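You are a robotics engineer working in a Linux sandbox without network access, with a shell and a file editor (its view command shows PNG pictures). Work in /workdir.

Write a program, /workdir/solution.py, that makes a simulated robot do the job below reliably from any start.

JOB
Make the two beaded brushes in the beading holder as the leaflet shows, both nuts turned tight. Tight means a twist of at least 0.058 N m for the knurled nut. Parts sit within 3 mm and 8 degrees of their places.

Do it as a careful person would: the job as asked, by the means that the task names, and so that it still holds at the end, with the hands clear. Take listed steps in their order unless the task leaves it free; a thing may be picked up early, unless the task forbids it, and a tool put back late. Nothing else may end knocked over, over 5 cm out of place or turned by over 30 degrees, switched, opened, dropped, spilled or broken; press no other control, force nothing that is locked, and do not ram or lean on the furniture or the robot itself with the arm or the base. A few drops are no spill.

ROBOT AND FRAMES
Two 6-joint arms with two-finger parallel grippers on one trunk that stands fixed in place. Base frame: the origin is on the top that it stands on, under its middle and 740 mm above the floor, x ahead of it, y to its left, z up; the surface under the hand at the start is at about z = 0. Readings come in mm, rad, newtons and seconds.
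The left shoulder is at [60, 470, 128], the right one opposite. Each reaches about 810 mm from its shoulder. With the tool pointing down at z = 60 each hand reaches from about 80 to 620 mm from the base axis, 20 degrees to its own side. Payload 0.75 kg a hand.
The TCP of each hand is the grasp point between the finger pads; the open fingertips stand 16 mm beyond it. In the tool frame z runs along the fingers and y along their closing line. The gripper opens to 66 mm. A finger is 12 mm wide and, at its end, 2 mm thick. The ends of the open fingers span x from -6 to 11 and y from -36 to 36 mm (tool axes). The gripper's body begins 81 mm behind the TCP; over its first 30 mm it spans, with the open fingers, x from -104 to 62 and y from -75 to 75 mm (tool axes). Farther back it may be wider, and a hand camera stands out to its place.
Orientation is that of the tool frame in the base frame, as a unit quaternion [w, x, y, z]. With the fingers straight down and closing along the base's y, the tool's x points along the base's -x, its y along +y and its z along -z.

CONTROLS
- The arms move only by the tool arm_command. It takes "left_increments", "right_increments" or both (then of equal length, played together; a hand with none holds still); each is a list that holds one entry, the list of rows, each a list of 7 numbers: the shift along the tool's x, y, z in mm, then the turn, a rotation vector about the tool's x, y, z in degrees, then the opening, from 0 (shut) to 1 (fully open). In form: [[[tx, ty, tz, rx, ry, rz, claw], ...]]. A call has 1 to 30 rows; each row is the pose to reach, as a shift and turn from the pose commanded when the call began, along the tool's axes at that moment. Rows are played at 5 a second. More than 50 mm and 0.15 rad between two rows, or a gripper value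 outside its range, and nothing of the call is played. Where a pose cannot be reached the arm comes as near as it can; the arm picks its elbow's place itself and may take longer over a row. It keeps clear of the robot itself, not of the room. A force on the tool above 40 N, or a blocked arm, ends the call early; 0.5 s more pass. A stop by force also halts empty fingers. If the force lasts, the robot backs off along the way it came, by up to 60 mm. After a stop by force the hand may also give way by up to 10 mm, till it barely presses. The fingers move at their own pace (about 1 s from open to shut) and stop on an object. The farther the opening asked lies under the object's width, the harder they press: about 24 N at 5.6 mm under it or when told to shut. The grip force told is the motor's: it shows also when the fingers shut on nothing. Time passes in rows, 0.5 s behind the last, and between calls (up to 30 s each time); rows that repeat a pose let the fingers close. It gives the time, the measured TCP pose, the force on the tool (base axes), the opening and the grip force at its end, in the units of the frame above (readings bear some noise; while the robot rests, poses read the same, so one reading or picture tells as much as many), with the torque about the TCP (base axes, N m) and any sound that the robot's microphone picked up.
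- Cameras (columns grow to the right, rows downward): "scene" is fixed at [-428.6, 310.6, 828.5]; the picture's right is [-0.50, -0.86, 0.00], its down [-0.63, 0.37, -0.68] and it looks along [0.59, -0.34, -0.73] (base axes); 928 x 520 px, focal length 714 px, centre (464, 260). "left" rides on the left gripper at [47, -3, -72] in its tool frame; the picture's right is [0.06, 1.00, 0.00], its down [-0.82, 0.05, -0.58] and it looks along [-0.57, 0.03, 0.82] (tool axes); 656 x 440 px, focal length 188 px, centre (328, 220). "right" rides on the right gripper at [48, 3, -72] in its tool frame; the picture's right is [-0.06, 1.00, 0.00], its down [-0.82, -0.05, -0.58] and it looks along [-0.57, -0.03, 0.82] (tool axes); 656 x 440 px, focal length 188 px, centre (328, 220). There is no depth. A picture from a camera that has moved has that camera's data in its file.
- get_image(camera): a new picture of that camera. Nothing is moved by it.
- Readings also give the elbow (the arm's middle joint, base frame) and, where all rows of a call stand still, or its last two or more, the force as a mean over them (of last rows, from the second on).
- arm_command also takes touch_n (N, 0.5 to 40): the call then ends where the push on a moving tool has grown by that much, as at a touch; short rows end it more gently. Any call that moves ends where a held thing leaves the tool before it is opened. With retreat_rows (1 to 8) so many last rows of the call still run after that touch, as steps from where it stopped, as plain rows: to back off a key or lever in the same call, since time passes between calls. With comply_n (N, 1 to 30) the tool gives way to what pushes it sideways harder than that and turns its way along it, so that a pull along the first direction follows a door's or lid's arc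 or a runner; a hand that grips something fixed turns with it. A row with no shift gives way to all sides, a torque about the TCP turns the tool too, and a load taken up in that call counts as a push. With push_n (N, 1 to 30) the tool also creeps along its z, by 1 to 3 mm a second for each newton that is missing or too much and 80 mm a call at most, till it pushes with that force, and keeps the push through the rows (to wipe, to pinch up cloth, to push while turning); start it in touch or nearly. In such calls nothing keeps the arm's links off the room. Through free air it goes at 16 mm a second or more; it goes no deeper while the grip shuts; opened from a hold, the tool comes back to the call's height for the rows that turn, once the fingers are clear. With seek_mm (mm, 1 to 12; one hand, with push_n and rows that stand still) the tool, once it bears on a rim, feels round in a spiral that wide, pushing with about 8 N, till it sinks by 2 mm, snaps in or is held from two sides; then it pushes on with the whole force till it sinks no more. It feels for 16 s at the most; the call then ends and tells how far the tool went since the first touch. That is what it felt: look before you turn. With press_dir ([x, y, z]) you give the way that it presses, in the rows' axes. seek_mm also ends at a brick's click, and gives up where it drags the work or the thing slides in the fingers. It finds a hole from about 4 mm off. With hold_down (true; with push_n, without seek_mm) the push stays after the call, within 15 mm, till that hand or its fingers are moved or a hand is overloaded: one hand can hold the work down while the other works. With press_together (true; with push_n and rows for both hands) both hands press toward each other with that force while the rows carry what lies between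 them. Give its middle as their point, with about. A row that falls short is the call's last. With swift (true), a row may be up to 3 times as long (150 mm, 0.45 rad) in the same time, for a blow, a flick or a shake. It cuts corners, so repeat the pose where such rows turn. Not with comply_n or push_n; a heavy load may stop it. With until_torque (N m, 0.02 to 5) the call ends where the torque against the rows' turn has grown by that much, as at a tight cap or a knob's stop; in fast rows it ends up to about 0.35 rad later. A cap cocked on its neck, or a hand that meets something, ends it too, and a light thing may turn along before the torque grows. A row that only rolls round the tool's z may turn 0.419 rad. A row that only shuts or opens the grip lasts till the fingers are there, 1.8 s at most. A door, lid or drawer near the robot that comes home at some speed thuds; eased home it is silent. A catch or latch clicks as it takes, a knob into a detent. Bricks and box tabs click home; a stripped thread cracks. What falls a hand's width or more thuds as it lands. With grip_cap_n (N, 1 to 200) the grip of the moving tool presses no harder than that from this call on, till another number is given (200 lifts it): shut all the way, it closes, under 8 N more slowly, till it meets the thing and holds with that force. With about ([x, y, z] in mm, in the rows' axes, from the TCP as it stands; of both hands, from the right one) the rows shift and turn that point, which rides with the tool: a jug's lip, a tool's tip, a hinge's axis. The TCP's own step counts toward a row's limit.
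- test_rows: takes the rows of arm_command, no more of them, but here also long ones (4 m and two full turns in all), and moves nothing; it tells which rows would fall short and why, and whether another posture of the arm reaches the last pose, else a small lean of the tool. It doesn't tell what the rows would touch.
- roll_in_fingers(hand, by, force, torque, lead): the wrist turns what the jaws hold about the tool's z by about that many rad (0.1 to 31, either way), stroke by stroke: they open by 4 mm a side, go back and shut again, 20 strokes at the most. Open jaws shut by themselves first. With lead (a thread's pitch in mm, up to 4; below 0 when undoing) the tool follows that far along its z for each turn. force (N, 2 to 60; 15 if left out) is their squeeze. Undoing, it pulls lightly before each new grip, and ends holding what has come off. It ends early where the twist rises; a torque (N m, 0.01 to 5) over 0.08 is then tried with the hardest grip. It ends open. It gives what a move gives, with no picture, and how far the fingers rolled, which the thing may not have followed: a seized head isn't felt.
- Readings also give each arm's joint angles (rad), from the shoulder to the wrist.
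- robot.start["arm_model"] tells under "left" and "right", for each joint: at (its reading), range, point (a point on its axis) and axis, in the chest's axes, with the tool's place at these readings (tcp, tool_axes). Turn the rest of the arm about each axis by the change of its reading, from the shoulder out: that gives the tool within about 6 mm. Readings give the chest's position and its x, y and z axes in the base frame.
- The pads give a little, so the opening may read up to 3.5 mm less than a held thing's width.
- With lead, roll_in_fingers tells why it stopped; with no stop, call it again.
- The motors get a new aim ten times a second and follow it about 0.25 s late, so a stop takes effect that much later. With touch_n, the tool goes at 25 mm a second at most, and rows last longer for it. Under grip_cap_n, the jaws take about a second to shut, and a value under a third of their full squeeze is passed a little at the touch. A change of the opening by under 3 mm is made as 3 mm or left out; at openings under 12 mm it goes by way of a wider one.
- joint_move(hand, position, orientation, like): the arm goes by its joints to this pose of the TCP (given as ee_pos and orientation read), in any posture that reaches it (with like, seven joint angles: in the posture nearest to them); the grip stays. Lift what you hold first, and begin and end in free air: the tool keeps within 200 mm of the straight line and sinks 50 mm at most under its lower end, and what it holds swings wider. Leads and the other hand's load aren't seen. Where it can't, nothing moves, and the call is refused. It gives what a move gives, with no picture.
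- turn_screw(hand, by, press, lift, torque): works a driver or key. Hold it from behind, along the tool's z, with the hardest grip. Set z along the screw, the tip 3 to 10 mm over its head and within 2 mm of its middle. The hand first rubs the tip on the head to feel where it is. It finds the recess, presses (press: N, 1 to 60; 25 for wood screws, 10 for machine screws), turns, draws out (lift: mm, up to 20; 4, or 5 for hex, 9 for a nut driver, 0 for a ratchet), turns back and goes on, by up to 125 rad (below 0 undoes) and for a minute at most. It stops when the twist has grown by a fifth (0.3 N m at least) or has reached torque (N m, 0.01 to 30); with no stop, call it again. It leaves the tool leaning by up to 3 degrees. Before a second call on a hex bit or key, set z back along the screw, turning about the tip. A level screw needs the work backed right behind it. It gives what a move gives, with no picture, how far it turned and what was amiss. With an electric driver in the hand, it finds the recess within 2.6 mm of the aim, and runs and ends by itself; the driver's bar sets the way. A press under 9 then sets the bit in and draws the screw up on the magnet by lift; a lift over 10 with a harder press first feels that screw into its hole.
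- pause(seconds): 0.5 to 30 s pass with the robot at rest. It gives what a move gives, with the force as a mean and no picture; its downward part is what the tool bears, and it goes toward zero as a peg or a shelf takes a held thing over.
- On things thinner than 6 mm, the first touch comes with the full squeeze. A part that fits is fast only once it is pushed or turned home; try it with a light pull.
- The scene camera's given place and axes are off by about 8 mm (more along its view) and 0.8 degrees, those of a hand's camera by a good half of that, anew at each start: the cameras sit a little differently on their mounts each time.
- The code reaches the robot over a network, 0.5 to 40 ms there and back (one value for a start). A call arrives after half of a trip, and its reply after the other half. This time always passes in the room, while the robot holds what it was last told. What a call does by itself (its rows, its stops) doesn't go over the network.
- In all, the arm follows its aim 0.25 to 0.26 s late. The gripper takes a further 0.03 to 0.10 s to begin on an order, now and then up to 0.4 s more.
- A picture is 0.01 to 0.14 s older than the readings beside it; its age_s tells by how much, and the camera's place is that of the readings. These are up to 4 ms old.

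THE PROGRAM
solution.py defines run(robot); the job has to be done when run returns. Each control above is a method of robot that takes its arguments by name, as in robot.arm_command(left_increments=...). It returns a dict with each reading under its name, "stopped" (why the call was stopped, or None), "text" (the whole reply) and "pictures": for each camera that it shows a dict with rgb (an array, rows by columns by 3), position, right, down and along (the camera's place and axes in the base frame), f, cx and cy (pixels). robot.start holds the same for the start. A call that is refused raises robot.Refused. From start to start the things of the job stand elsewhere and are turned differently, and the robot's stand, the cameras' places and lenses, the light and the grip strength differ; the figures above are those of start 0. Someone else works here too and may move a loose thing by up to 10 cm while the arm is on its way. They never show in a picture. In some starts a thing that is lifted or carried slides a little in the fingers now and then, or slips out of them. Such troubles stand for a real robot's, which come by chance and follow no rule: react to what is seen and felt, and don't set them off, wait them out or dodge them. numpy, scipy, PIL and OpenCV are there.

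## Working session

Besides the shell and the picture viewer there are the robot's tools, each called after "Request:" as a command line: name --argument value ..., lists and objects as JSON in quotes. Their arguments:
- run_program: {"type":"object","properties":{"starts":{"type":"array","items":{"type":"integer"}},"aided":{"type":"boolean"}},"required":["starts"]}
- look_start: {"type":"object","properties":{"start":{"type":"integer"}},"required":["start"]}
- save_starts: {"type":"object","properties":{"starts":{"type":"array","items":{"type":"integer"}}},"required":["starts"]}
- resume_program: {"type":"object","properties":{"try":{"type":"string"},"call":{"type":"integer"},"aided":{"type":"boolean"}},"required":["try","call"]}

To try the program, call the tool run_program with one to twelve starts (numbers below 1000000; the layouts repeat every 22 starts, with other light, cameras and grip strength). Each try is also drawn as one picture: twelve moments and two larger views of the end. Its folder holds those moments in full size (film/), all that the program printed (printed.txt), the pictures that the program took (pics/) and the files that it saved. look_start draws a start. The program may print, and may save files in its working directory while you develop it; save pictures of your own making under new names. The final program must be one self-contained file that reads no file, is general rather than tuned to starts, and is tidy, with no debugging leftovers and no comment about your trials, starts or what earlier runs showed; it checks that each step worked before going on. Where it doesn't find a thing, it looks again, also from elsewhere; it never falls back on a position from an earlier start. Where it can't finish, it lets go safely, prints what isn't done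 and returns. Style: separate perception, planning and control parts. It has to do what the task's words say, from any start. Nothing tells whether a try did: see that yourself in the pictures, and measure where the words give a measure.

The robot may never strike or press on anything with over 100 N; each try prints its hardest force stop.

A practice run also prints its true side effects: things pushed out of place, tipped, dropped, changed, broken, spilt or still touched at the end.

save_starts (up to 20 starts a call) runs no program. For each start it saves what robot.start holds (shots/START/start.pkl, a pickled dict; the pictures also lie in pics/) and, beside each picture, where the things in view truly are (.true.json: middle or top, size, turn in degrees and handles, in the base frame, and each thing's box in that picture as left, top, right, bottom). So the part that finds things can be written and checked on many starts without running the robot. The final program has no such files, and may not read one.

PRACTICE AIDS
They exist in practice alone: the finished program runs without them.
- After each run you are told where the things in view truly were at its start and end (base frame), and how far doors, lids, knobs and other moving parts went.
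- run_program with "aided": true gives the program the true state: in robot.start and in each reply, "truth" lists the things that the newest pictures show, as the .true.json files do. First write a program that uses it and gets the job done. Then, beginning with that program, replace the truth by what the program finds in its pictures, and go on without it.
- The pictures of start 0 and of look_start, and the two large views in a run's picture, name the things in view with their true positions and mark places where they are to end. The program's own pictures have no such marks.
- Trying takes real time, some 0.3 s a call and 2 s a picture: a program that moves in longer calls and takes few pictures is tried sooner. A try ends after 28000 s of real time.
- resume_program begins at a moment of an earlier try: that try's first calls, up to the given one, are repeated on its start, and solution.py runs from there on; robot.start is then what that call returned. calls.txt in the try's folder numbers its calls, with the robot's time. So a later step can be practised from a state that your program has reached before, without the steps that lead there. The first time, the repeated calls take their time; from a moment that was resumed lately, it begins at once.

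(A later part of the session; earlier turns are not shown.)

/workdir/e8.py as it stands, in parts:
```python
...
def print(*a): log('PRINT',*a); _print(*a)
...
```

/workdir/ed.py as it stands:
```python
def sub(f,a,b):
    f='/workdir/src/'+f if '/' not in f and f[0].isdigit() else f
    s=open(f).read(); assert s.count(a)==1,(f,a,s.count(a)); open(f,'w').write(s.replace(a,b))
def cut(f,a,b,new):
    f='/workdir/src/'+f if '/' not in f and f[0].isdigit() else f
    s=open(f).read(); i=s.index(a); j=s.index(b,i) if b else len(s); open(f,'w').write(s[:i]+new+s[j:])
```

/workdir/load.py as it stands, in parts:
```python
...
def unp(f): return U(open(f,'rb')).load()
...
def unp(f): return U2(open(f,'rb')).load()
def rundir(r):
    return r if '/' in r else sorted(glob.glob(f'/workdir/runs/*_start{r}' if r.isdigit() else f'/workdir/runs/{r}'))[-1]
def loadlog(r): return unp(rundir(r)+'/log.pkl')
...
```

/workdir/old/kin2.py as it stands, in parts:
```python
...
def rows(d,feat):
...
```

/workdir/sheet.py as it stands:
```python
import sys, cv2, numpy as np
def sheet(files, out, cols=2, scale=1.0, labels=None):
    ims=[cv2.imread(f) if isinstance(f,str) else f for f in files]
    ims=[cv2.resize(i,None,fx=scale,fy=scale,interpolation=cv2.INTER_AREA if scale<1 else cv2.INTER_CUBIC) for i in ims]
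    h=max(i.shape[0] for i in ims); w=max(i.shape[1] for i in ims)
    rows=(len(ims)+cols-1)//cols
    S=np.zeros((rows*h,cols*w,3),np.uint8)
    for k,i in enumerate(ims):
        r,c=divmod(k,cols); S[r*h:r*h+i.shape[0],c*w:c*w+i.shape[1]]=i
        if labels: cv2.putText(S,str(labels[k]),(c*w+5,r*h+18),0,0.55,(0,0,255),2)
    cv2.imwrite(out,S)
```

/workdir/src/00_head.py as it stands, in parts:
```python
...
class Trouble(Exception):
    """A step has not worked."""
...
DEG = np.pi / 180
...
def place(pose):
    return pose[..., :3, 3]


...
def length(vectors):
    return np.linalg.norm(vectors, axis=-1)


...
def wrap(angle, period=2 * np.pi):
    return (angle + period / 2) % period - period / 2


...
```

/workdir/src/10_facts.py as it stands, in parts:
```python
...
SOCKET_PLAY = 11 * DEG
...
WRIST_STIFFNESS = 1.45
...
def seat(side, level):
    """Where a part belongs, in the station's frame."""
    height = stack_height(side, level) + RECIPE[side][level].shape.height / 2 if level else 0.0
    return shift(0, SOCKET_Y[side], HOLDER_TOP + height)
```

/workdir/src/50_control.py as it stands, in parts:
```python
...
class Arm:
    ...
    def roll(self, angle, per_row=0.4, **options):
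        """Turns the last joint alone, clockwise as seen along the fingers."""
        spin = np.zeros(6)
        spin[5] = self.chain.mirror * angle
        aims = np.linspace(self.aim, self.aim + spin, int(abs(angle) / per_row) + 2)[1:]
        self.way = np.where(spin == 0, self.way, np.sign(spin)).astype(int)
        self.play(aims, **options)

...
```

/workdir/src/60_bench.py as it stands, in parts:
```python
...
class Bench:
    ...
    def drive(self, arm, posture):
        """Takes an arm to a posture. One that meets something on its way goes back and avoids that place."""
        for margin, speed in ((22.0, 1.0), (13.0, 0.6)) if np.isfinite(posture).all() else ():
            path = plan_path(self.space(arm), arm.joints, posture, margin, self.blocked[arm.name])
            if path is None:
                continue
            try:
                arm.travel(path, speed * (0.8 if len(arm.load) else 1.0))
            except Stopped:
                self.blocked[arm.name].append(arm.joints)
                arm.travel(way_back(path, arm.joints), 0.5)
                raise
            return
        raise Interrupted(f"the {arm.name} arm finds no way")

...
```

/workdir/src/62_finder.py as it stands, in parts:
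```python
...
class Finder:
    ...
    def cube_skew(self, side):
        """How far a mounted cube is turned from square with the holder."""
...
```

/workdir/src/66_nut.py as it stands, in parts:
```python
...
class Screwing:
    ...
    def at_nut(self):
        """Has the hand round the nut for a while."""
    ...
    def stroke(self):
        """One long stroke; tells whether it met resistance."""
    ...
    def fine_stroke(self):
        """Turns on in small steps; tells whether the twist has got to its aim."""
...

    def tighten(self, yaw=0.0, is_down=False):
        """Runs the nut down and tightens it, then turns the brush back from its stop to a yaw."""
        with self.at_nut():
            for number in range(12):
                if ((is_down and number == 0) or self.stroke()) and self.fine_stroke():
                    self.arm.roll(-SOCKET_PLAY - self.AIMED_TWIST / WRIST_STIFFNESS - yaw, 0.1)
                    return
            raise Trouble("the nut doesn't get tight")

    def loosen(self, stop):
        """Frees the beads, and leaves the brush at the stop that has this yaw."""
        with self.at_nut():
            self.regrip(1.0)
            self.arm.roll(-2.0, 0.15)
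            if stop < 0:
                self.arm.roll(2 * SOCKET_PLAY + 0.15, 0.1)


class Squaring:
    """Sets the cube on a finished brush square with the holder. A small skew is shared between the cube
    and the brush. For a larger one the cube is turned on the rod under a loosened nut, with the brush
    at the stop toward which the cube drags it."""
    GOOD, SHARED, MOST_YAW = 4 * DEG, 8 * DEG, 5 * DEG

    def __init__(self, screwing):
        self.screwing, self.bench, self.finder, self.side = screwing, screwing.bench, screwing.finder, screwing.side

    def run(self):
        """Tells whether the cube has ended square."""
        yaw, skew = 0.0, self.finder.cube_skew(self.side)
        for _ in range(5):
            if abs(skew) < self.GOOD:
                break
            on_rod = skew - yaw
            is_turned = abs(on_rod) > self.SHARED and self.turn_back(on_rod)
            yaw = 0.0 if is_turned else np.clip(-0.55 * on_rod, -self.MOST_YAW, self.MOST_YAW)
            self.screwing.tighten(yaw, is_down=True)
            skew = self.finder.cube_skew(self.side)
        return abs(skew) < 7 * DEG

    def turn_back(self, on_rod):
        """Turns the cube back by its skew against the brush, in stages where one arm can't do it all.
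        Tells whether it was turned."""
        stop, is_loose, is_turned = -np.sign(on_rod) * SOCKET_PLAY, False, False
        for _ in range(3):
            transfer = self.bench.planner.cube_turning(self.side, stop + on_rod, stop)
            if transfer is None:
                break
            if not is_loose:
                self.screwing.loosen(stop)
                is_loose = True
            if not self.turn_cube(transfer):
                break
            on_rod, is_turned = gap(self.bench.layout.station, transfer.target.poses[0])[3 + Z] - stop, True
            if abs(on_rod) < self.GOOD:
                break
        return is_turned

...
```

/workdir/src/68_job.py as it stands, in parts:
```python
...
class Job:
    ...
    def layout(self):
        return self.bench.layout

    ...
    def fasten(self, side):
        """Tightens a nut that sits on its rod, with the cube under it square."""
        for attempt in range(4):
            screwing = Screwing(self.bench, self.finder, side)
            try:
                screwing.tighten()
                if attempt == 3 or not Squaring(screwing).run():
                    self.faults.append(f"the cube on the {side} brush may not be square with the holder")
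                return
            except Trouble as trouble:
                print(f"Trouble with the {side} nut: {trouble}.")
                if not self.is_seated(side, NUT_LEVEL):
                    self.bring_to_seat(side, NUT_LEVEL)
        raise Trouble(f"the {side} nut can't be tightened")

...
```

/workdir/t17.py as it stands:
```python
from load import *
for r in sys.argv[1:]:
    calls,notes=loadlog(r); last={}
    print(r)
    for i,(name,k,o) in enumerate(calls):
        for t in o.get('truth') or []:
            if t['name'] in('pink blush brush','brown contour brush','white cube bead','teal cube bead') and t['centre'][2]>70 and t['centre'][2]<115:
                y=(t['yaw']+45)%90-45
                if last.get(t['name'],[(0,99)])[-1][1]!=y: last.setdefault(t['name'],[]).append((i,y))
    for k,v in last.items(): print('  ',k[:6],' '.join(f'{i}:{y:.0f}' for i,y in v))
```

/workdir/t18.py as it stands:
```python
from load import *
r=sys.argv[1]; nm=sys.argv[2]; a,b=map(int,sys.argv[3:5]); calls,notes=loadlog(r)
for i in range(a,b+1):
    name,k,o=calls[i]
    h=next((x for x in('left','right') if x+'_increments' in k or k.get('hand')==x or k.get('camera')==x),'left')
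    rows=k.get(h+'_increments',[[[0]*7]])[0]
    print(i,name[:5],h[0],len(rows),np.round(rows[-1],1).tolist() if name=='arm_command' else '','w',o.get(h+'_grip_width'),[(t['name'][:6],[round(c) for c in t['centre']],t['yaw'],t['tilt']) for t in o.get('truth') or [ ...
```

```bash
cd /workdir && for s in 12 14 19 21; do echo "#### $s"; grep "\] cube \|== cube turning\|twists" runs/026_start$s/log.txt | cut -c1-180; done; python t17.py 026_start12 | cut -c1-700; grep -n "yellow" runs/026_start14/log.txt | cut -c1-210 | head -30
```

```text
#### 12
[414 624s] twists True 0.013 [0.01, 0.04, 0.03, -0.02, 0.07, 0.13, 0.15, 0.19] 13
[424 639s] cube 2 skew 5.1 [('pink ', 76, 0), ('white', 108, 6), ('knurl', 144, -29)]
[435 652s] twists True 0.013 [0.05, 0.05, 0.12, 0.2] 4
[446 668s] cube 2 skew 2.2 [('pink ', 76, -3), ('white', 108, 3), ('knurl', 144, -38)]
[531 817s] twists True 0.021 [0.03, 0.06, 0.04, 0.01, 0.01, 0.09, 0.17, 0.2] 11
[543 842s] cube 2 skew 0.8 [('brown', 76, -11), ('teal ', 80, 1), ('knurl', 144, -37)]
#### 14
[451 693s] twists True 0.025 [0.03, 0.05, 0.03, -0.0, 0.03, 0.12, 0.19, 0.16] 12
[462 710s] cube 2 skew 1.3 [('pink ', 76, 1), ('white', 108, 1), ('knurl', 144, -41)]
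[551 884s] twists True 0.019 [0.02, -0.0, 0.01, -0.0, 0.08, 0.09, 0.12, 0.17] 14
[563 910s] cube 2 skew -10.0 [('brown', 76, 0), ('teal ', 80, -11), ('knurl', 144, 41)]
[563 910s] == cube turning right 1 11 ('left', 2, '[145.9  -8.9  92.5] yaw -179 slant 50', '[145.8  -7.7  92.5] yaw -169 slant 50')
[625 994s] twists True 0.019 [0.06, 0.08, 0.07, 0.12, 0.09, 0.15, 0.1, 0.15] 29
[636 1016s] cube 2 skew -3.8 [('brown', 76, 0), ('teal ', 80, -3), ('knurl', 144, 44)]
#### 19
[366 568s] twists True 0.026 [0.01, 0.01, 0.05, 0.03, 0.04, 0.07, 0.21, 0.19] 11
[376 582s] cube 2 skew -9.1 [('pink ', 76, 0), ('white', 108, -10), ('knurl', 144, 8)]
[376 582s] == cube turning left 2 11 ('left', 0, '[161.8  91.  120.5] yaw 1 slant 50', '[162.   89.9 120.5] yaw 11 slant 50')
[430 645s] twists True 0.026 [0.05, 0.05, 0.03, 0.07, 0.12, 0.14, 0.13, 0.17] 26
[441 661s] cube 2 skew -3.1 [('pink ', 76, 1), ('white', 108, -4), ('knurl', 144, 19)]
[525 813s] twists True 0.02 [0.05, 0.05, 0.02, -0.02, 0.01, 0.15, 0.13, 0.17] 11
[536 834s] cube 2 skew -3.0 [('brown', 76, 0), ('teal ', 80, -3), ('knurl', 144, -35)]
#### 21
[473 824s] twists True 0.0 [-0.0, -0.02, -0.03, -0.02, 0.02, 0.08, 0.1, 0.14] 11
[483 838s] cube 2 skew 8.9 [('pink ', 76, 1), ('white', 108, 8), ('knurl', 144, -29)]
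[483 838s] == cube turning left -2 -11 ('right', 1, '[128.   -6.9 114.4] yaw -2 slant 50', '[127.8  -8.7 114.4] yaw -11 slant 50')
[533 901s] twists True 0.0 [0.11, 0.11, 0.02, 0.03, 0.09, 0.1, 0.11, 0.13] 23
[543 916s] cube 2 skew -2.6 [('pink ', 76, -1), ('white', 108, -3), ('knurl', 144, -34)]
[621 1067s] twists True 0.019 [-0.05, 0.02, 0.05, 0.02, 0.04, 0.15, 0.21, 0.18] 11
[632 1086s] cube 2 skew 25.7 [('brown', 76, -1), ('teal ', 80, 26), ('knurl', 144, 13)]
[632 1086s] == cube turning right 15 -11 ('right', 4, '[127.2 -87.4  86.4] yaw 14 slant 50', '[127.4 -92.7  86.4] yaw -11 slant 50')
[668 1141s] twists True 0.019 [0.05, 0.06, 0.1, 0.11, 0.1, 0.06, 0.13, 0.2] 10
[679 1162s] cube 2 skew 12.3 [('brown', 76, 0), ('teal ', 80, 15), ('knurl', 144, 28)]
[679 1162s] == cube turning right 1 -11 ('right', 0, '[122.5 -90.3  92.5] yaw -179 slant 50', '[122.3 -91.7  92.5] yaw 169 slant 50')
[728 1226s] twists True 0.019 [0.03, 0.08, 0.05, 0.1, 0.08, 0.13, 0.07, 0.17] 20
[739 1246s] cube 2 skew 3.2 [('brown', 76, 1), ('teal ', 80, 4), ('knurl', 144, 33)]
026_start12
   pink b 72:0 213:1 293:0 345:-1 347:0 369:-2 377:-11 384:-12 399:-10 402:-11 403:-9 404:-6 410:-10 411:-13 414:-14 415:0 431:-2 432:-7 433:-12 434:-14 436:-3
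   brown  95:-4 96:-5 141:-4 142:-2 189:-3 264:1 317:0 467:-2 468:-8 492:-7 493:-10 500:-11 501:-10 504:-11 505:-12 510:-11 511:-12 523:-7 529:-11 530:-13 531:-14 532:-11
   teal c 142:8 143:9 189:7 190:8 264:12 317:11 467:8 468:5 493:2 499:3 500:2 505:0 510:1 511:0 523:5 529:1 530:-1 531:-2 532:1
   white  213:6 214:11 344:8 369:6 377:-3 384:-4 391:-3 392:-4 402:-5 403:-3 404:-1 410:-5 411:-7 412:-8 415:6 431:4 432:-2 433:-6 434:-8 436:3
1:[45 70s] stock [('pink blush brush', [141.0, 146.0, 26.0], 0.54), ('brown contour brush', [141.0, 222.0, 26.0], 0.61), ('pink round bead', [332.0, -395.0, 9.0], 0.86), ('red round bead', [168.0, -326.0, 17.0]
3:[50 84s] inspect yellow barrel bead [92.  2. 10.] -> yellow barrel bead [92.5  1.4 10.1] q 0.83  true-est [-4.5  1.6 -0.1] yaw -20/-0 tilt 0/0
4:[50 84s] == yellow barrel bead right cost 113 None take [91.1 10.2 25. ] yaw -5 slant 32 put [ 263.2 -243.6   24.9] yaw -45 slant 32
5:[51 93s] PRINT Trouble with the yellow barrel bead: the right arm finds no way.
7:[55 100s] inspect yellow barrel bead [92.  1. 10.] -> yellow barrel bead [93.   1.8 10. ] q 0.76  true-est [-5.   1.2  0. ] yaw -20/-0 tilt 0/0
8:[55 100s] == yellow barrel bead right cost 145 None take [84.5 11.  23.7] yaw 175 slant 30 put [ 257.9 -238.8   23.7] yaw 135 slant 30
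10:[58 113s] PRINT Trouble with the yellow barrel bead: the yellow barrel bead isn't where it was.
19:[81 159s] inspect yellow barrel bead [93.  2. 10.] -> yellow barrel bead [92.8  1.6 10. ] q 0.76  true-est [-4.8  1.4  0. ] yaw -20/-0 tilt 0/0
20:[81 159s] == yellow barrel bead right cost 145 None take [84.4 10.8 23.7] yaw 175 slant 30 put [ 257.9 -238.8   23.7] yaw 135 slant 30
21:[84 172s] again yellow barrel bead [91.9  1.7 10. ] o 0.35 b 1.00  true-est [-3.9  1.3  0. ] yaw -20/-0 tilt 0/0 [-0.9  0.1 -0.  -0.  -0.  -0. ]
25:[92 178s] PRINT Trouble with the yellow barrel bead: the right arm finds no way.
85:[220 370s] inspect yellow barrel bead [279. -71.  10.] -> yellow barrel bead [276.6 -75.7  10. ] q 1.07  true-est [-3.6 -1.3 -0. ] yaw -102/-0 tilt 1/0
86:[220 370s] == yellow barrel bead right cost 0 right take [273.7 -72.9  20. ] yaw 135 slant 0 put [135.6  -7.  108. ] yaw 150 slant 0
88:[222 374s] PRINT Trouble with the yellow barrel bead: the yellow barrel bead isn't where it was.
89:[226 377s] inspect yellow barrel bead [ 253. -157.   10.] -> yellow barrel bead [ 252.4 -157.2   10. ] q 1.14  true-est [-2.4  1.2 -0. ] yaw -103/0 tilt 0/0
90:[226 377s] == yellow barrel bead right cost 0 right take [ 252.4 -153.2   20. ] yaw 90 slant 0 put [138.   -5.1 108. ] yaw 105 slant 0
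91:[228 380s] again yellow barrel bead [ 252.9 -157.    10. ] o 0.84 b 1.00  true-est [-2.9  1.  -0. ] yaw -103/-0 tilt 0/0 [ 0.5  0.2  0.  -0.   0.  -0. ]
97:[243 394s] PROBE yellow barrel bead True [ 0.1 -0.2 11. ] 3.9
```

```bash
cd /workdir && cat > t45.py <<'E'
from load import *
def show(r,a,b,side):
    calls,notes=loadlog(r); job,_=unp(rundir(r)+'/ck_prep.pkl'); p=place(job.layout.seat(side,0))
    for i in range(a,b+1):
        name,k,o=calls[i]
        if name!='arm_command': print(i,name); continue
        h=next(x for x in('left','right') if x+'_increments' in k); rows=k[h+'_increments'][0]
        print(i,h[0],len(rows),np.round(rows[-1],1).tolist(),'j6',round(o[h+'_joint angles'][6]/DEG,1),'w',o[h+'_grip_width'],'F',o[h+'_wrist_force'],'M',o[h+'_moment'][2],[(t['name'][:4],[round(c) for c in t['centre']],t['yaw'],t['tilt']) for t in o.get('truth') or [] if ('nut' in t['name'] or 'brush' in t['name']) and length((t['centre']-p)[:2])<15])
if __name__=='__main__': show(sys.argv[1],int(sys.argv[2]),int(sys.argv[3]),sys.argv[4])
E
python t45.py 026_start12 516 535 right | cut -c1-230; python t45.py 026_start12 411 416 left | cut -c1-230
```

```text
516 r 1 [-0.0, 0.0, 0.0, 0.0, 0.0, 0.0, 0.0] j6 -160.3 w 15.8 F [1.1, 1.1, -0.4] M -0.01 [('brow', [165, -92, 76], -102.0, 0), ('knur', [165, -93, 146], 31.0, 0)]
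517 r 23 [-0.0, 0.0, 0.0, 0.0, 0.0, 315.1, 0.0] j6 154.3 w 15.8 F [1.2, 4.1, 1.9] M 0.0 [('brow', [165, -93, 76], -102.0, 0), ('knur', [165, -93, 145], 76.0, 0)]
518 r 1 [0.0, 0.0, 0.0, 0.0, 0.0, 0.0, 0.5] j6 154.7 w 35.6 F [1.3, 1.3, -0.7] M 0.01 [('brow', [165, -93, 76], -102.0, 0), ('knur', [165, -93, 145], 76.0, 0)]
519 r 14 [0.0, 0.0, 0.0, -0.0, -0.0, -312.3, 0.5] j6 -157.0 w 35.6 F [1.2, 1.8, -0.6] M -0.01 [('brow', [165, -93, 76], -102.0, 0), ('knur', [165, -93, 145], 76.0, 0)]
520 r 1 [2.9, -1.7, 2.6, -0.1, -0.5, -3.3, 0.5] j6 -160.7 w 35.6 F [-1.8, -5.9, -2.0] M -0.01 [('brow', [165, -93, 76], -102.0, 0), ('knur', [165, -93, 145], 76.0, 0)]
521 r 1 [0.0, -0.2, -8.4, 0.4, 1.1, 0.2, 0.5] j6 -160.8 w 35.6 F [-0.4, -4.0, -3.7] M 0.03 [('brow', [165, -93, 76], -102.0, 0), ('knur', [165, -93, 145], 76.0, 0)]
522 r 1 [0.0, 0.0, 0.0, 0.0, 0.0, 0.0, 0.0] j6 -160.8 w 16.2 F [-0.6, -2.7, -0.7] M 0.02 [('brow', [165, -92, 76], -102.0, 0), ('knur', [165, -92, 145], 76.0, 0)]
523 r 23 [0.0, 0.0, 0.0, 0.0, 0.0, 315.1, 0.0] j6 122.1 w 16.2 F [0.9, 0.2, -0.3] M -0.04 [('brow', [165, -92, 77], -97.0, 0), ('knur', [165, -92, 146], 153.0, 0)]
524 r 1 [-0.0, 0.0, 0.0, 0.0, 0.0, 0.0, 0.5] j6 122.0 w 36.4 F [-0.5, -0.5, 0.4] M 0.03 [('brow', [165, -92, 76], -97.0, 0), ('knur', [165, -92, 144], 153.0, 0)]
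525 joint_move
526 r 10 [-0.0, 0.0, 0.0, -0.0, -0.0, -208.0, 0.5] j6 -85.2 w 36.4 F [0.2, -0.2, -0.6] M 0.01 [('brow', [165, -92, 76], -97.0, 0), ('knur', [165, -92, 144], 153.0, 0)]
527 r 1 [2.6, 1.8, 12.3, -1.6, 0.1, -2.7, 0.5] j6 -88.8 w 36.4 F [-0.5, 0.4, 3.6] M -0.04 [('brow', [165, -92, 76], -97.0, 0), ('knur', [165, -92, 144], 153.0, 0)]
528 r 1 [0.0, -0.0, 0.0, 0.0, 0.0, 0.0, 0.0] j6 -88.9 w 16.9 F [-0.5, 0.9, 7.2] M -0.02 [('brow', [165, -92, 76], -97.0, 0), ('knur', [165, -92, 144], 153.0, 0)]
529 r 1 [0.0, -0.0, 0.0, 0.0, -0.0, 4.6, 0.0] j6 -84.8 w 16.9 F [-0.2, 2.7, 9.0] M 0.09 [('brow', [165, -92, 75], -101.0, 0), ('knur', [165, -92, 144], 149.0, 0)]
530 r 1 [0.0, 0.0, 0.0, 0.0, 0.0, 4.6, 0.0] j6 -80.9 w 16.9 F [-0.7, -0.3, 9.1] M 0.17 [('brow', [165, -92, 75], -103.0, 0), ('knur', [165, -92, 144], 145.0, 0)]
531 r 1 [0.0, -0.0, 0.0, 0.0, -0.0, 4.6, 0.0] j6 -76.1 w 16.9 F [-0.1, 1.5, 10.9] M 0.2 [('brow', [165, -92, 75], -104.0, 0), ('knur', [165, -92, 144], 140.0, 0)]
532 r 3 [0.0, 0.0, 0.0, -0.0, 0.0, -15.1, 0.0] j6 -89.8 w 15.8 F [-0.1, -0.1, 3.0] M -0.04 [('brow', [165, -92, 76], -101.0, 0), ('knur', [165, -92, 144], 142.0, 0)]
533 r 1 [0.0, 0.0, 0.0, 0.0, 0.0, 0.0, 0.8] j6 -90.2 w 49.7 F [-0.4, -0.6, 2.3] M -0.02 [('brow', [165, -91, 76], -101.0, 0), ('knur', [165, -91, 144], 143.0, 0)]
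534 get_image
535 r 4 [-1.8, -1.7, -31.9, 2.7, 0.2, -0.2, 0.8] j6 -90.1 w 49.7 F [1.0, 0.9, -4.3] M -0.03 [('brow', [165, -91, 76], -101.0, 0), ('knur', [165, -91, 144], 143.0, 0)]
411 r 1 [0.0, 0.0, 0.0, 0.0, -0.0, 4.6, 0.0] j6 -80.7 w 16.9 F [2.3, 10.3, 1.6] M 0.07 [('pink', [165, -7, 76], 77.0, 0), ('knur', [165, -8, 144], -29.0, 0)]
412 r 1 [0.0, 0.0, 0.0, 0.0, -0.0, 4.6, 0.0] j6 -76.4 w 16.9 F [3.7, 10.0, 1.3] M 0.13 [('pink', [165, -7, 76], 77.0, 0), ('knur', [165, -8, 145], -33.0, 0)]
413 r 1 [0.0, 0.0, 0.0, 0.0, -0.0, 4.6, 0.0] j6 -71.9 w 16.9 F [2.3, 11.0, 2.4] M 0.15 [('pink', [165, -8, 76], 77.0, 0), ('knur', [165, -8, 145], -38.0, 0)]
414 r 1 [0.0, 0.0, 0.0, 0.0, 0.0, 4.6, 0.0] j6 -67.2 w 16.9 F [2.3, 8.0, 0.1] M 0.19 [('pink', [165, -8, 76], 76.0, 0), ('knur', [165, -8, 145], -42.0, 0)]
415 r 3 [0.0, 0.0, 0.0, -0.0, 0.0, -15.1, 0.0] j6 -80.7 w 16.9 F [1.2, 3.1, 0.5] M -0.02 [('pink', [164, -8, 76], 90.0, 0), ('knur', [164, -8, 145], -29.0, 0)]
416 r 1 [0.0, -0.0, 0.0, 0.0, 0.0, 0.0, 0.8] j6 -81.2 w 50.0 F [0.0, 3.4, -1.7] M -0.04 [('pink', [164, -8, 76], 90.0, 0), ('knur', [164, -8, 144], -29.0, 0)]
```

```bash
cd /workdir && python - <<'E'
from ed import *
cut('66_nut.py','    def tighten','    def loosen','''    def tighten(self, is_down=False, yaw=None):
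        """Runs the nut down and tightens it. That leaves the brush at its clockwise stop, unless a yaw is
        given to turn it back to."""
        with self.at_nut():
            for number in range(12):
                if ((is_down and number == 0) or self.stroke()) and self.fine_stroke():
                    if yaw is not None:
                        self.arm.roll(-SOCKET_PLAY - self.AIMED_TWIST / WRIST_STIFFNESS - yaw, 0.1)
                    return
            raise Trouble("the nut doesn't get tight")

''')
cut('66_nut.py','class Squaring','    def turn_back','''class Squaring:
    """Sets a finished brush and its cube square with the holder. The brush's head is hidden, so its yaw
    is told by how far the cube has turned since the brush stood at its stop. A small skew between the two
    is shared. For a larger one the cube is turned on the rod under a loosened nut, with the brush at the
    stop toward which the cube drags it."""
    GOOD, SHARED = 5 * DEG, 7 * DEG

    def __init__(self, screwing):
        self.screwing, self.bench, self.finder, self.side = screwing, screwing.bench, screwing.finder, screwing.side

    def run(self):
        """Begins with the brush at its clockwise stop; tells whether both have ended square."""
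        for attempt in range(4):
            if attempt:
                self.screwing.tighten(is_down=True)
            on_rod = self.square_on_rod()
            self.screwing.tighten(is_down=True, yaw=np.clip(-on_rod / 2, -self.GOOD, self.GOOD))
            skew = self.finder.cube_skew(self.side)
            if max(abs(skew), abs(skew - on_rod)) < self.GOOD + attempt * 0.5 * DEG:
                return True
        return False

    def square_on_rod(self):
        """Gives the skew that is left between the cube and the brush."""
        for attempt in range(3):
            on_rod = wrap(self.finder.cube_skew(self.side) + SOCKET_PLAY, 90 * DEG)
            if abs(on_rod) < self.SHARED or attempt == 2 or not self.turn_back(on_rod):
                return on_rod
            self.screwing.tighten(is_down=True)

''')
sub('66_nut.py','            if abs(on_rod) < self.GOOD:\n                break\n        return is_turned','            if abs(on_rod) < 4 * DEG:\n                break\n        return is_turned')
sub('60_bench.py','((22.0, 1.0), (13.0, 0.6)) if','((22.0, 1.0), (13.0, 0.6), (6.0, 0.3)) if')
sub('68_job.py','''                    self.faults.append(f"the cube on the {side} brush may not be square with the holder")''','''                    self.faults.append(f"the {side} brush or its cube may not be square with the holder")''')
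E
grep -n "get down beside" -B4 runs/026_start12/log.txt | cut -c1-200; n=$(grep "get down beside" runs/026_start12/log.txt | sed 's/\[\([0-9]*\) .*/\1/'); python t16.py 026_start12 $((n-7)) $n | cut -c1-200; python t18.py 026_start12 silver $((n-7)) $((n+1)) | cut -c1-200; grep -il "crack" runs/*/log.txt | head; cat t16.py
```

```text
83-[216 316s] CHECKPOINT right3 call 216
84-[218 318s] inspect silver disc bead [251.  27.   5.] -> silver disc bead [250.8  27.4   5. ] q 0.81  true-est [-2.8  2.6  0. ] yaw -124/0 tilt 0/0
85-[218 318s] == silver disc bead right cost 1 right take [254.7  26.3  17.8] yaw -15 slant 0 put [171.  -95.2 125.8] yaw -15 slant 0
86-[221 327s] again silver disc bead [250.3  27.4   5. ] o 0.45 b 0.84  true-est [-2.3  2.6  0. ] yaw -124/0 tilt 0/0 [-0.5  0.   0.  -0.  -0.   0. ]
87:[229 334s] PRINT Trouble with the silver disc bead: the fingers don't get down beside it.
222 test_rows
223 arm_command 5 [ 1.4 -6.4 37.   1.4  0.3  0.3  0.6] pos [247.4, 25.6, 26.5] F [-1.0, -4.0, 2.1] w 38.2 miss [2.7 4.3 3.7] None
224 arm_command 1 [ -4.2   7.7 -19.2  -2.6  -0.4  -0.2   0.6] pos [249.8, 28.2, 27.1] F [-1.5, -4.6, -2.5] w 38.2 miss [0.2 1.4 3.1] None
225 arm_command 1 [ 1.6  1.4 -2.4 -0.1 -0.  -0.3  0.6] pos [250.9, 30.9, 31.6] F [-1.7, -5.1, -2.3] w 38.2 miss [-1.  -1.4 -1.4] None
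226 arm_command 4 [  0.9 -10.9  32.2   2.9   0.4   0.6   0.6] pos [249.7, 28.4, 16.6] F [0.5, 2.2, 3.2] w 38.2 miss [0.4 1.3 1.6] None
227 arm_command 1 [ -0.2   4.8 -25.4  -2.8  -0.4  -0.4   0.6] pos [250.1, 28.0, 16.9] F [4.7, 12.1, -1.3] w 38.2 miss [-0.   1.7  1.3] None
228 arm_command 1 [ 0.5  7.4 -7.2 -1.5 -0.2 -0.   0.6] pos [251.8, 32.1, 21.9] F [1.5, 2.6, -4.1] w 38.2 miss [-1.8 -2.6 -3.7] None
229 arm_command 1 [ 1.5 -8.6 18.6  2.4  0.4  0.2  0.6] pos [251.6, 31.8, 21.8] F [2.6, 5.7, 1.1] w 38.2 miss [-1.6 -2.3 -3.6] None
222 test_ r 1  w None [('silver', [248, 30, 5], -124.0, 0)]
223 arm_c r 5 [1.4, -6.4, 37.0, 1.4, 0.3, 0.3, 0.6] w 38.2 [('silver', [248, 30, 5], -124.0, 0)]
224 arm_c r 1 [-4.2, 7.7, -19.2, -2.6, -0.4, -0.2, 0.6] w 38.2 [('silver', [248, 30, 5], -124.0, 0)]
225 arm_c r 1 [1.6, 1.4, -2.4, -0.1, -0.0, -0.3, 0.6] w 38.2 [('silver', [248, 30, 5], -124.0, 0)]
226 arm_c r 4 [0.9, -10.9, 32.2, 2.9, 0.4, 0.6, 0.6] w 38.2 [('silver', [248, 30, 5], -124.0, 0)]
227 arm_c r 1 [-0.2, 4.8, -25.4, -2.8, -0.4, -0.4, 0.6] w 38.2 [('silver', [248, 30, 5], -124.0, 0)]
228 arm_c r 1 [0.5, 7.4, -7.2, -1.5, -0.2, -0.0, 0.6] w 38.2 [('silver', [248, 30, 5], -124.0, 0)]
229 arm_c r 1 [1.5, -8.6, 18.6, 2.4, 0.4, 0.2, 0.6] w 38.2 [('silver', [248, 30, 5], -124.0, 0)]
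230 arm_c r 1 [0.0, 0.0, 0.0, 0.0, 0.0, 0.0, 0.6] w 38.2 [('silver', [248, 30, 5], -124.0, 0)]
from load import *
r=sys.argv[1]; a,b=map(int,sys.argv[2:4]); calls,notes=loadlog(r)
F={n['n']:n for n in notes if n['kind']=='follow'}
for i in range(a,b+1):
    name,k,o=calls[i]
    if name in('get_image','test_rows'): print(i,name); continue
    h=next((x for x in('left','right') if x+'_increments' in k or k.get('hand')==x),'left')
    rows=k.get(h+'_increments',[[[0]*7]])[0]
    print(i,name,len(rows),np.round(rows[-1],1),'pos',o[h+'_ee_pos'],'F',o[h+'_wrist_force'],'w',o[h+'_grip_width'],'miss',F[i]['miss'].round(1) if i in F else '',o['stopped'] and 'STOP')
```

```bash
cd /workdir && ls src && wc -l src/*.py && cat build.py && ls runs | tail -8
```

```text
00_head.py
10_facts.py
20_kinematics.py
30_vision.py
32_station.py
34_parts.py
35_stack.py
36_stock.py
38_layout.py
40_paths.py
42_grasps.py
44_planner.py
50_control.py
60_bench.py
62_finder.py
64_handling.py
66_nut.py
68_job.py
   167 src/00_head.py
   148 src/10_facts.py
   102 src/20_kinematics.py
   146 src/30_vision.py
   216 src/32_station.py
   278 src/34_parts.py
    68 src/35_stack.py
   156 src/36_stock.py
    81 src/38_layout.py
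   187 src/40_paths.py
   159 src/42_grasps.py
   194 src/44_planner.py
   212 src/50_control.py
   108 src/60_bench.py
   120 src/62_finder.py
   230 src/64_handling.py
   164 src/66_nut.py
   132 src/68_job.py
  2868 total
"""python build.py [dev experiment file]"""
import glob, sys
text='\n\n'.join(open(f).read() for f in sorted(glob.glob('/workdir/src/*.py')))
if len(sys.argv)>1: text+=open('/workdir/devhook.py').read()+'\n'+''.join(open(f).read() for f in sys.argv[1:])
compile(text,'solution.py','exec'); open('/workdir/solution.py','w').write(text); print(len(text.split('\n')),'lines')
024_start19
024_start20
024_start21
025_start0
026_start12
026_start14
026_start19
026_start21
```

```bash
cd /workdir && cat src/66_nut.py src/68_job.py
```

```text
# ======================================================================================================
# JOB: turning what is on a rod
# ======================================================================================================

class Screwing:
    """Turns the nut on one brush. The brush turns along with it, as far as its socket lets it."""
    AIMED_TWIST = 1.8 * TIGHT_TWIST
    FINE_STEP = 0.08
    OPENING = NUT.width + 19

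    def __init__(self, bench, finder, side):
        self.bench, self.finder, self.side = bench, finder, side
        hand, self.centre = bench.planner.screwing_arm(side)
        self.arm, self.friction = bench.arms[hand], None

    def tool_at(self, wrist):
        """The upright tool round the nut, with the wrist at an angle."""
        posture = self.arm.chain.solve(self.centre)
        posture[5] = self.arm.chain.mirror * wrist
        return self.arm.chain.tool(posture)

    @contextmanager
    def at_nut(self):
        """Has the hand round the nut for a while."""
        arm = self.arm
        arm.opening = self.OPENING
        self.bench.go(arm, arm.chain.solve(shift(z=HOVER) @ self.tool_at(0.0)))
        if self.friction is None:
            self.friction = np.mean([self.step() for _ in range(8)][1:])
        try:
            arm.glide(self.tool_at(arm.wrist), 0.3)
            yield
        finally:
            self.let_go()

    def let_go(self):
        """Opens the fingers wide and draws them up, once it is sure that the nut doesn't cling to one."""
        arm, down = self.arm, self.arm.tool
        for opening in (50.0, FULL_OPENING):
            arm.grip(opening)
            if not self.finder.lifts_stack(arm, self.side):
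                break
            arm.glide(down, 0.15, learn=False)
        arm.glide(shift(z=HOVER) @ down)

    def step(self):
        """Turns on a little and gives the twist then, with the wrist's friction in it."""
        self.arm.roll(self.FINE_STEP)
        return self.arm.twist()

    def regrip(self, wrist):
        arm = self.arm
        arm.grip(self.OPENING)
        arm.restore_aim()
        arm.roll(wrist - arm.wrist)
        arm.settle(self.tool_at(wrist), 0.7, 1.2)
        if not NUT.width - 4 < arm.grip(0.0) < NUT.width + 2:
            raise Trouble("the fingers don't find the nut")

    def stroke(self):
        """One long stroke; tells whether it met resistance."""
        self.regrip(-STROKE / 2)
        try:
            self.arm.roll(STROKE, 0.25, until_torque=0.04)
        except Interrupted:
            return True
        return False

    def fine_stroke(self):
        """Turns on in small steps; tells whether the twist has got to its aim."""
        self.regrip(-1.5)
        twists = []
        for _ in range(32):
            twists.append(self.step() - self.friction)
            if len(twists) > 2 and np.mean(twists[-3:]) > self.AIMED_TWIST:
                return True
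        return False

    def tighten(self, is_down=False, yaw=None):
        """Runs the nut down and tightens it. That leaves the brush at its clockwise stop, unless a yaw is
        given to turn it back to."""
        with self.at_nut():
            for number in range(12):
                if ((is_down and number == 0) or self.stroke()) and self.fine_stroke():
                    if yaw is not None:
                        self.arm.roll(-SOCKET_PLAY - self.AIMED_TWIST / WRIST_STIFFNESS - yaw, 0.1)
                    return
            raise Trouble("the nut doesn't get tight")

    def loosen(self, stop):
        """Frees the beads, and leaves the brush at the stop that has this yaw."""
        with self.at_nut():
            self.regrip(1.0)
            self.arm.roll(-2.0, 0.15)
            if stop < 0:
                self.arm.roll(2 * SOCKET_PLAY + 0.15, 0.1)


class Squaring:
    """Sets a finished brush and its cube square with the holder. The brush's head is hidden, so its yaw
    is told by how far the cube has turned since the brush stood at its stop. A small skew between the two
    is shared. For a larger one the cube is turned on the rod under a loosened nut, with the brush at the
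    stop toward which the cube drags it."""
    GOOD, SHARED = 5 * DEG, 7 * DEG

    def __init__(self, screwing):
        self.screwing, self.bench, self.finder, self.side = screwing, screwing.bench, screwing.finder, screwing.side

    def run(self):
        """Begins with the brush at its clockwise stop; tells whether both have ended square."""
        for attempt in range(4):
            if attempt:
                self.screwing.tighten(is_down=True)
            on_rod = self.square_on_rod()
            self.screwing.tighten(is_down=True, yaw=np.clip(-on_rod / 2, -self.GOOD, self.GOOD))
            skew = self.finder.cube_skew(self.side)
            if max(abs(skew), abs(skew - on_rod)) < self.GOOD + attempt * 0.5 * DEG:
                return True
        return False

    def square_on_rod(self):
        """Gives the skew that is left between the cube and the brush."""
        for attempt in range(3):
            on_rod = wrap(self.finder.cube_skew(self.side) + SOCKET_PLAY, 90 * DEG)
            if abs(on_rod) < self.SHARED or attempt == 2 or not self.turn_back(on_rod):
                return on_rod
            self.screwing.tighten(is_down=True)

    def turn_back(self, on_rod):
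        """Turns the cube back by its skew against the brush, in stages where one arm can't do it all.
        Tells whether it was turned."""
        stop, is_loose, is_turned = -np.sign(on_rod) * SOCKET_PLAY, False, False
        for _ in range(3):
            transfer = self.bench.planner.cube_turning(self.side, stop + on_rod, stop)
            if transfer is None:
                break
            if not is_loose:
                self.screwing.loosen(stop)
                is_loose = True
            if not self.turn_cube(transfer):
                break
            on_rod, is_turned = gap(self.bench.layout.station, transfer.target.poses[0])[3 + Z] - stop, True
            if abs(on_rod) < 4 * DEG:
                break
        return is_turned

    def turn_cube(self, transfer):
        """Tells whether the arm could get to the cube."""
        arm, take = self.bench.arms[transfer.hand], transfer.take
        arm.opening = SIDE_OPENING
        try:
            self.bench.go(arm, arm.chain.solve(shift(z=SIDE_HOVER) @ take))
        except Interrupted:
            return False
        try:
            arm.glide(shift(z=10) @ take)
            arm.glide(take, 0.2)
            arm.settle(take, 0.8, 1.2)
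            arm.grip(CUBE.width - 4)
            arm.glide(transfer.put, 0.15, learn=False)
        finally:
            arm.grip(SIDE_OPENING)
            arm.glide(shift(z=SIDE_HOVER) @ arm.tool)
        return True
# ======================================================================================================
# JOB: the leaflet's steps
# ======================================================================================================

class Job:
    ATTEMPTS = 16

    def __init__(self, robot):
        self.bench, self.finder = Bench(robot), None
        self.to_do, self.faults = list(STEPS), []

    @property
    def layout(self):
        return self.bench.layout

    def run(self):
        self.prepare()
        self.build()

    def prepare(self):
        self.finder = Finder(self.bench, self.bench.survey())
        self.clear_round_holder()

    def build(self):
        while self.to_do:
            self.do_step(*self.to_do[0])
            self.to_do.pop(0)
        self.faults += [f"the {side} brush doesn't stand in the holder with its nut on"
                        for side in RECIPE if not self.finder.is_mounted(side, NUT_LEVEL)]

    def clear_round_holder(self):
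        """Moves the parts to a roomier place that the rods would hem in."""
        planner, steps = self.bench.planner, {RECIPE[side][level]: (side, level) for side, level in STEPS if level}
        tries_left = dict.fromkeys(steps, 5)

        def is_due(thing):
            return thing and tries_left.get(thing.kind) and planner.is_hemmed_in(thing)

        while True:
            while self.finder.search(radius=140):
                pass
            seen = next(filter(is_due, self.layout.stock.things), None)
            if seen is None:
                return
            thing = self.finder.inspect(seen)
            if is_due(thing):
                self.move(thing, planner.relay(thing, *steps[thing.kind], self.finder.coverage.shown), None)
            tries_left[seen.kind] -= 1

    def do_step(self, side, level):
        self.bring_to_seat(side, level)
        if level == NUT_LEVEL:
            self.fasten(side)

    def bring_to_seat(self, side, level):
        kind, self.bench.planner.shunned = RECIPE[side][level], []
        for _ in range(self.ATTEMPTS):
            thing = self.finder.locate(kind)
            transfer = self.bench.planner.next_move(thing, side, level, self.finder.coverage.shown)
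            if self.move(thing, transfer, (side, level)) and self.is_seated(side, level, self.bench.arms[transfer.hand].look()):
                return
        raise Trouble(f"the {kind.name} can't be brought to its place")

    def move(self, thing, transfer, step):
        """Carries out a transfer; tells whether the thing may have got to its seat."""
        if transfer is None:
            thing.inspected = False
            return False
        handling, side = Handling(self.bench, self.finder, thing, transfer), transfer.target.side
        try:
            handling.take()
            if side:
                handling.mount(*step)
            else:
                handling.set_down()
            return side is not None
        except Trouble as trouble:
            print(f"Trouble with the {thing.kind.name}: {trouble}.")
            has_left, spot = handling.was_taken and not handling.is_holding, place(handling.arm.tool)
            if has_left or isinstance(trouble, Lost):
                self.finder.miss(spot)
            else:
                self.bench.planner.shunned.append(transfer.take)
            handling.back_off()
            return has_left and side is not None and length((spot - place(self.layout.seat(*step)))[:2]) < 40

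    def is_seated(self, side, level, view=None):
        """Looks whether a part is at its seat, and takes note of that."""
        self.layout.levels[side] = level + 1
        if self.finder.is_mounted(side, level, view):
            return True
        self.layout.levels[side] = max(level, 1)
        self.finder.miss(place(self.layout.seat(side, level)))
        return False

    def fasten(self, side):
        """Tightens a nut that sits on its rod, with the cube under it square."""
        for attempt in range(4):
            screwing = Screwing(self.bench, self.finder, side)
            try:
                screwing.tighten()
                if attempt == 3 or not Squaring(screwing).run():
                    self.faults.append(f"the {side} brush or its cube may not be square with the holder")
                return
            except Trouble as trouble:
                print(f"Trouble with the {side} nut: {trouble}.")
                if not self.is_seated(side, NUT_LEVEL):
                    self.bring_to_seat(side, NUT_LEVEL)
        raise Trouble(f"the {side} nut can't be tightened")

    def withdraw(self):
        """Takes the hands clear of the work."""
        for arm in sorted(self.bench.arms.values(), key=self.bench.is_parked) if self.layout else ():
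            try:
                self.bench.park(arm)
            except Interrupted:
                with suppress(Interrupted):
                    self.bench.rise(arm)

    def report(self):
        left = [f"{RECIPE[side][level].name} ({side})" for side, level in self.to_do] + self.faults
        return "Not done: " + "; ".join(left) + "." if left else "Both brushes are made."


def run(robot):
    job = Job(robot)
    try:
        job.run()
    except Trouble as trouble:
        print(f"Giving up: {trouble}.")
    job.withdraw()
    print(job.report())
```

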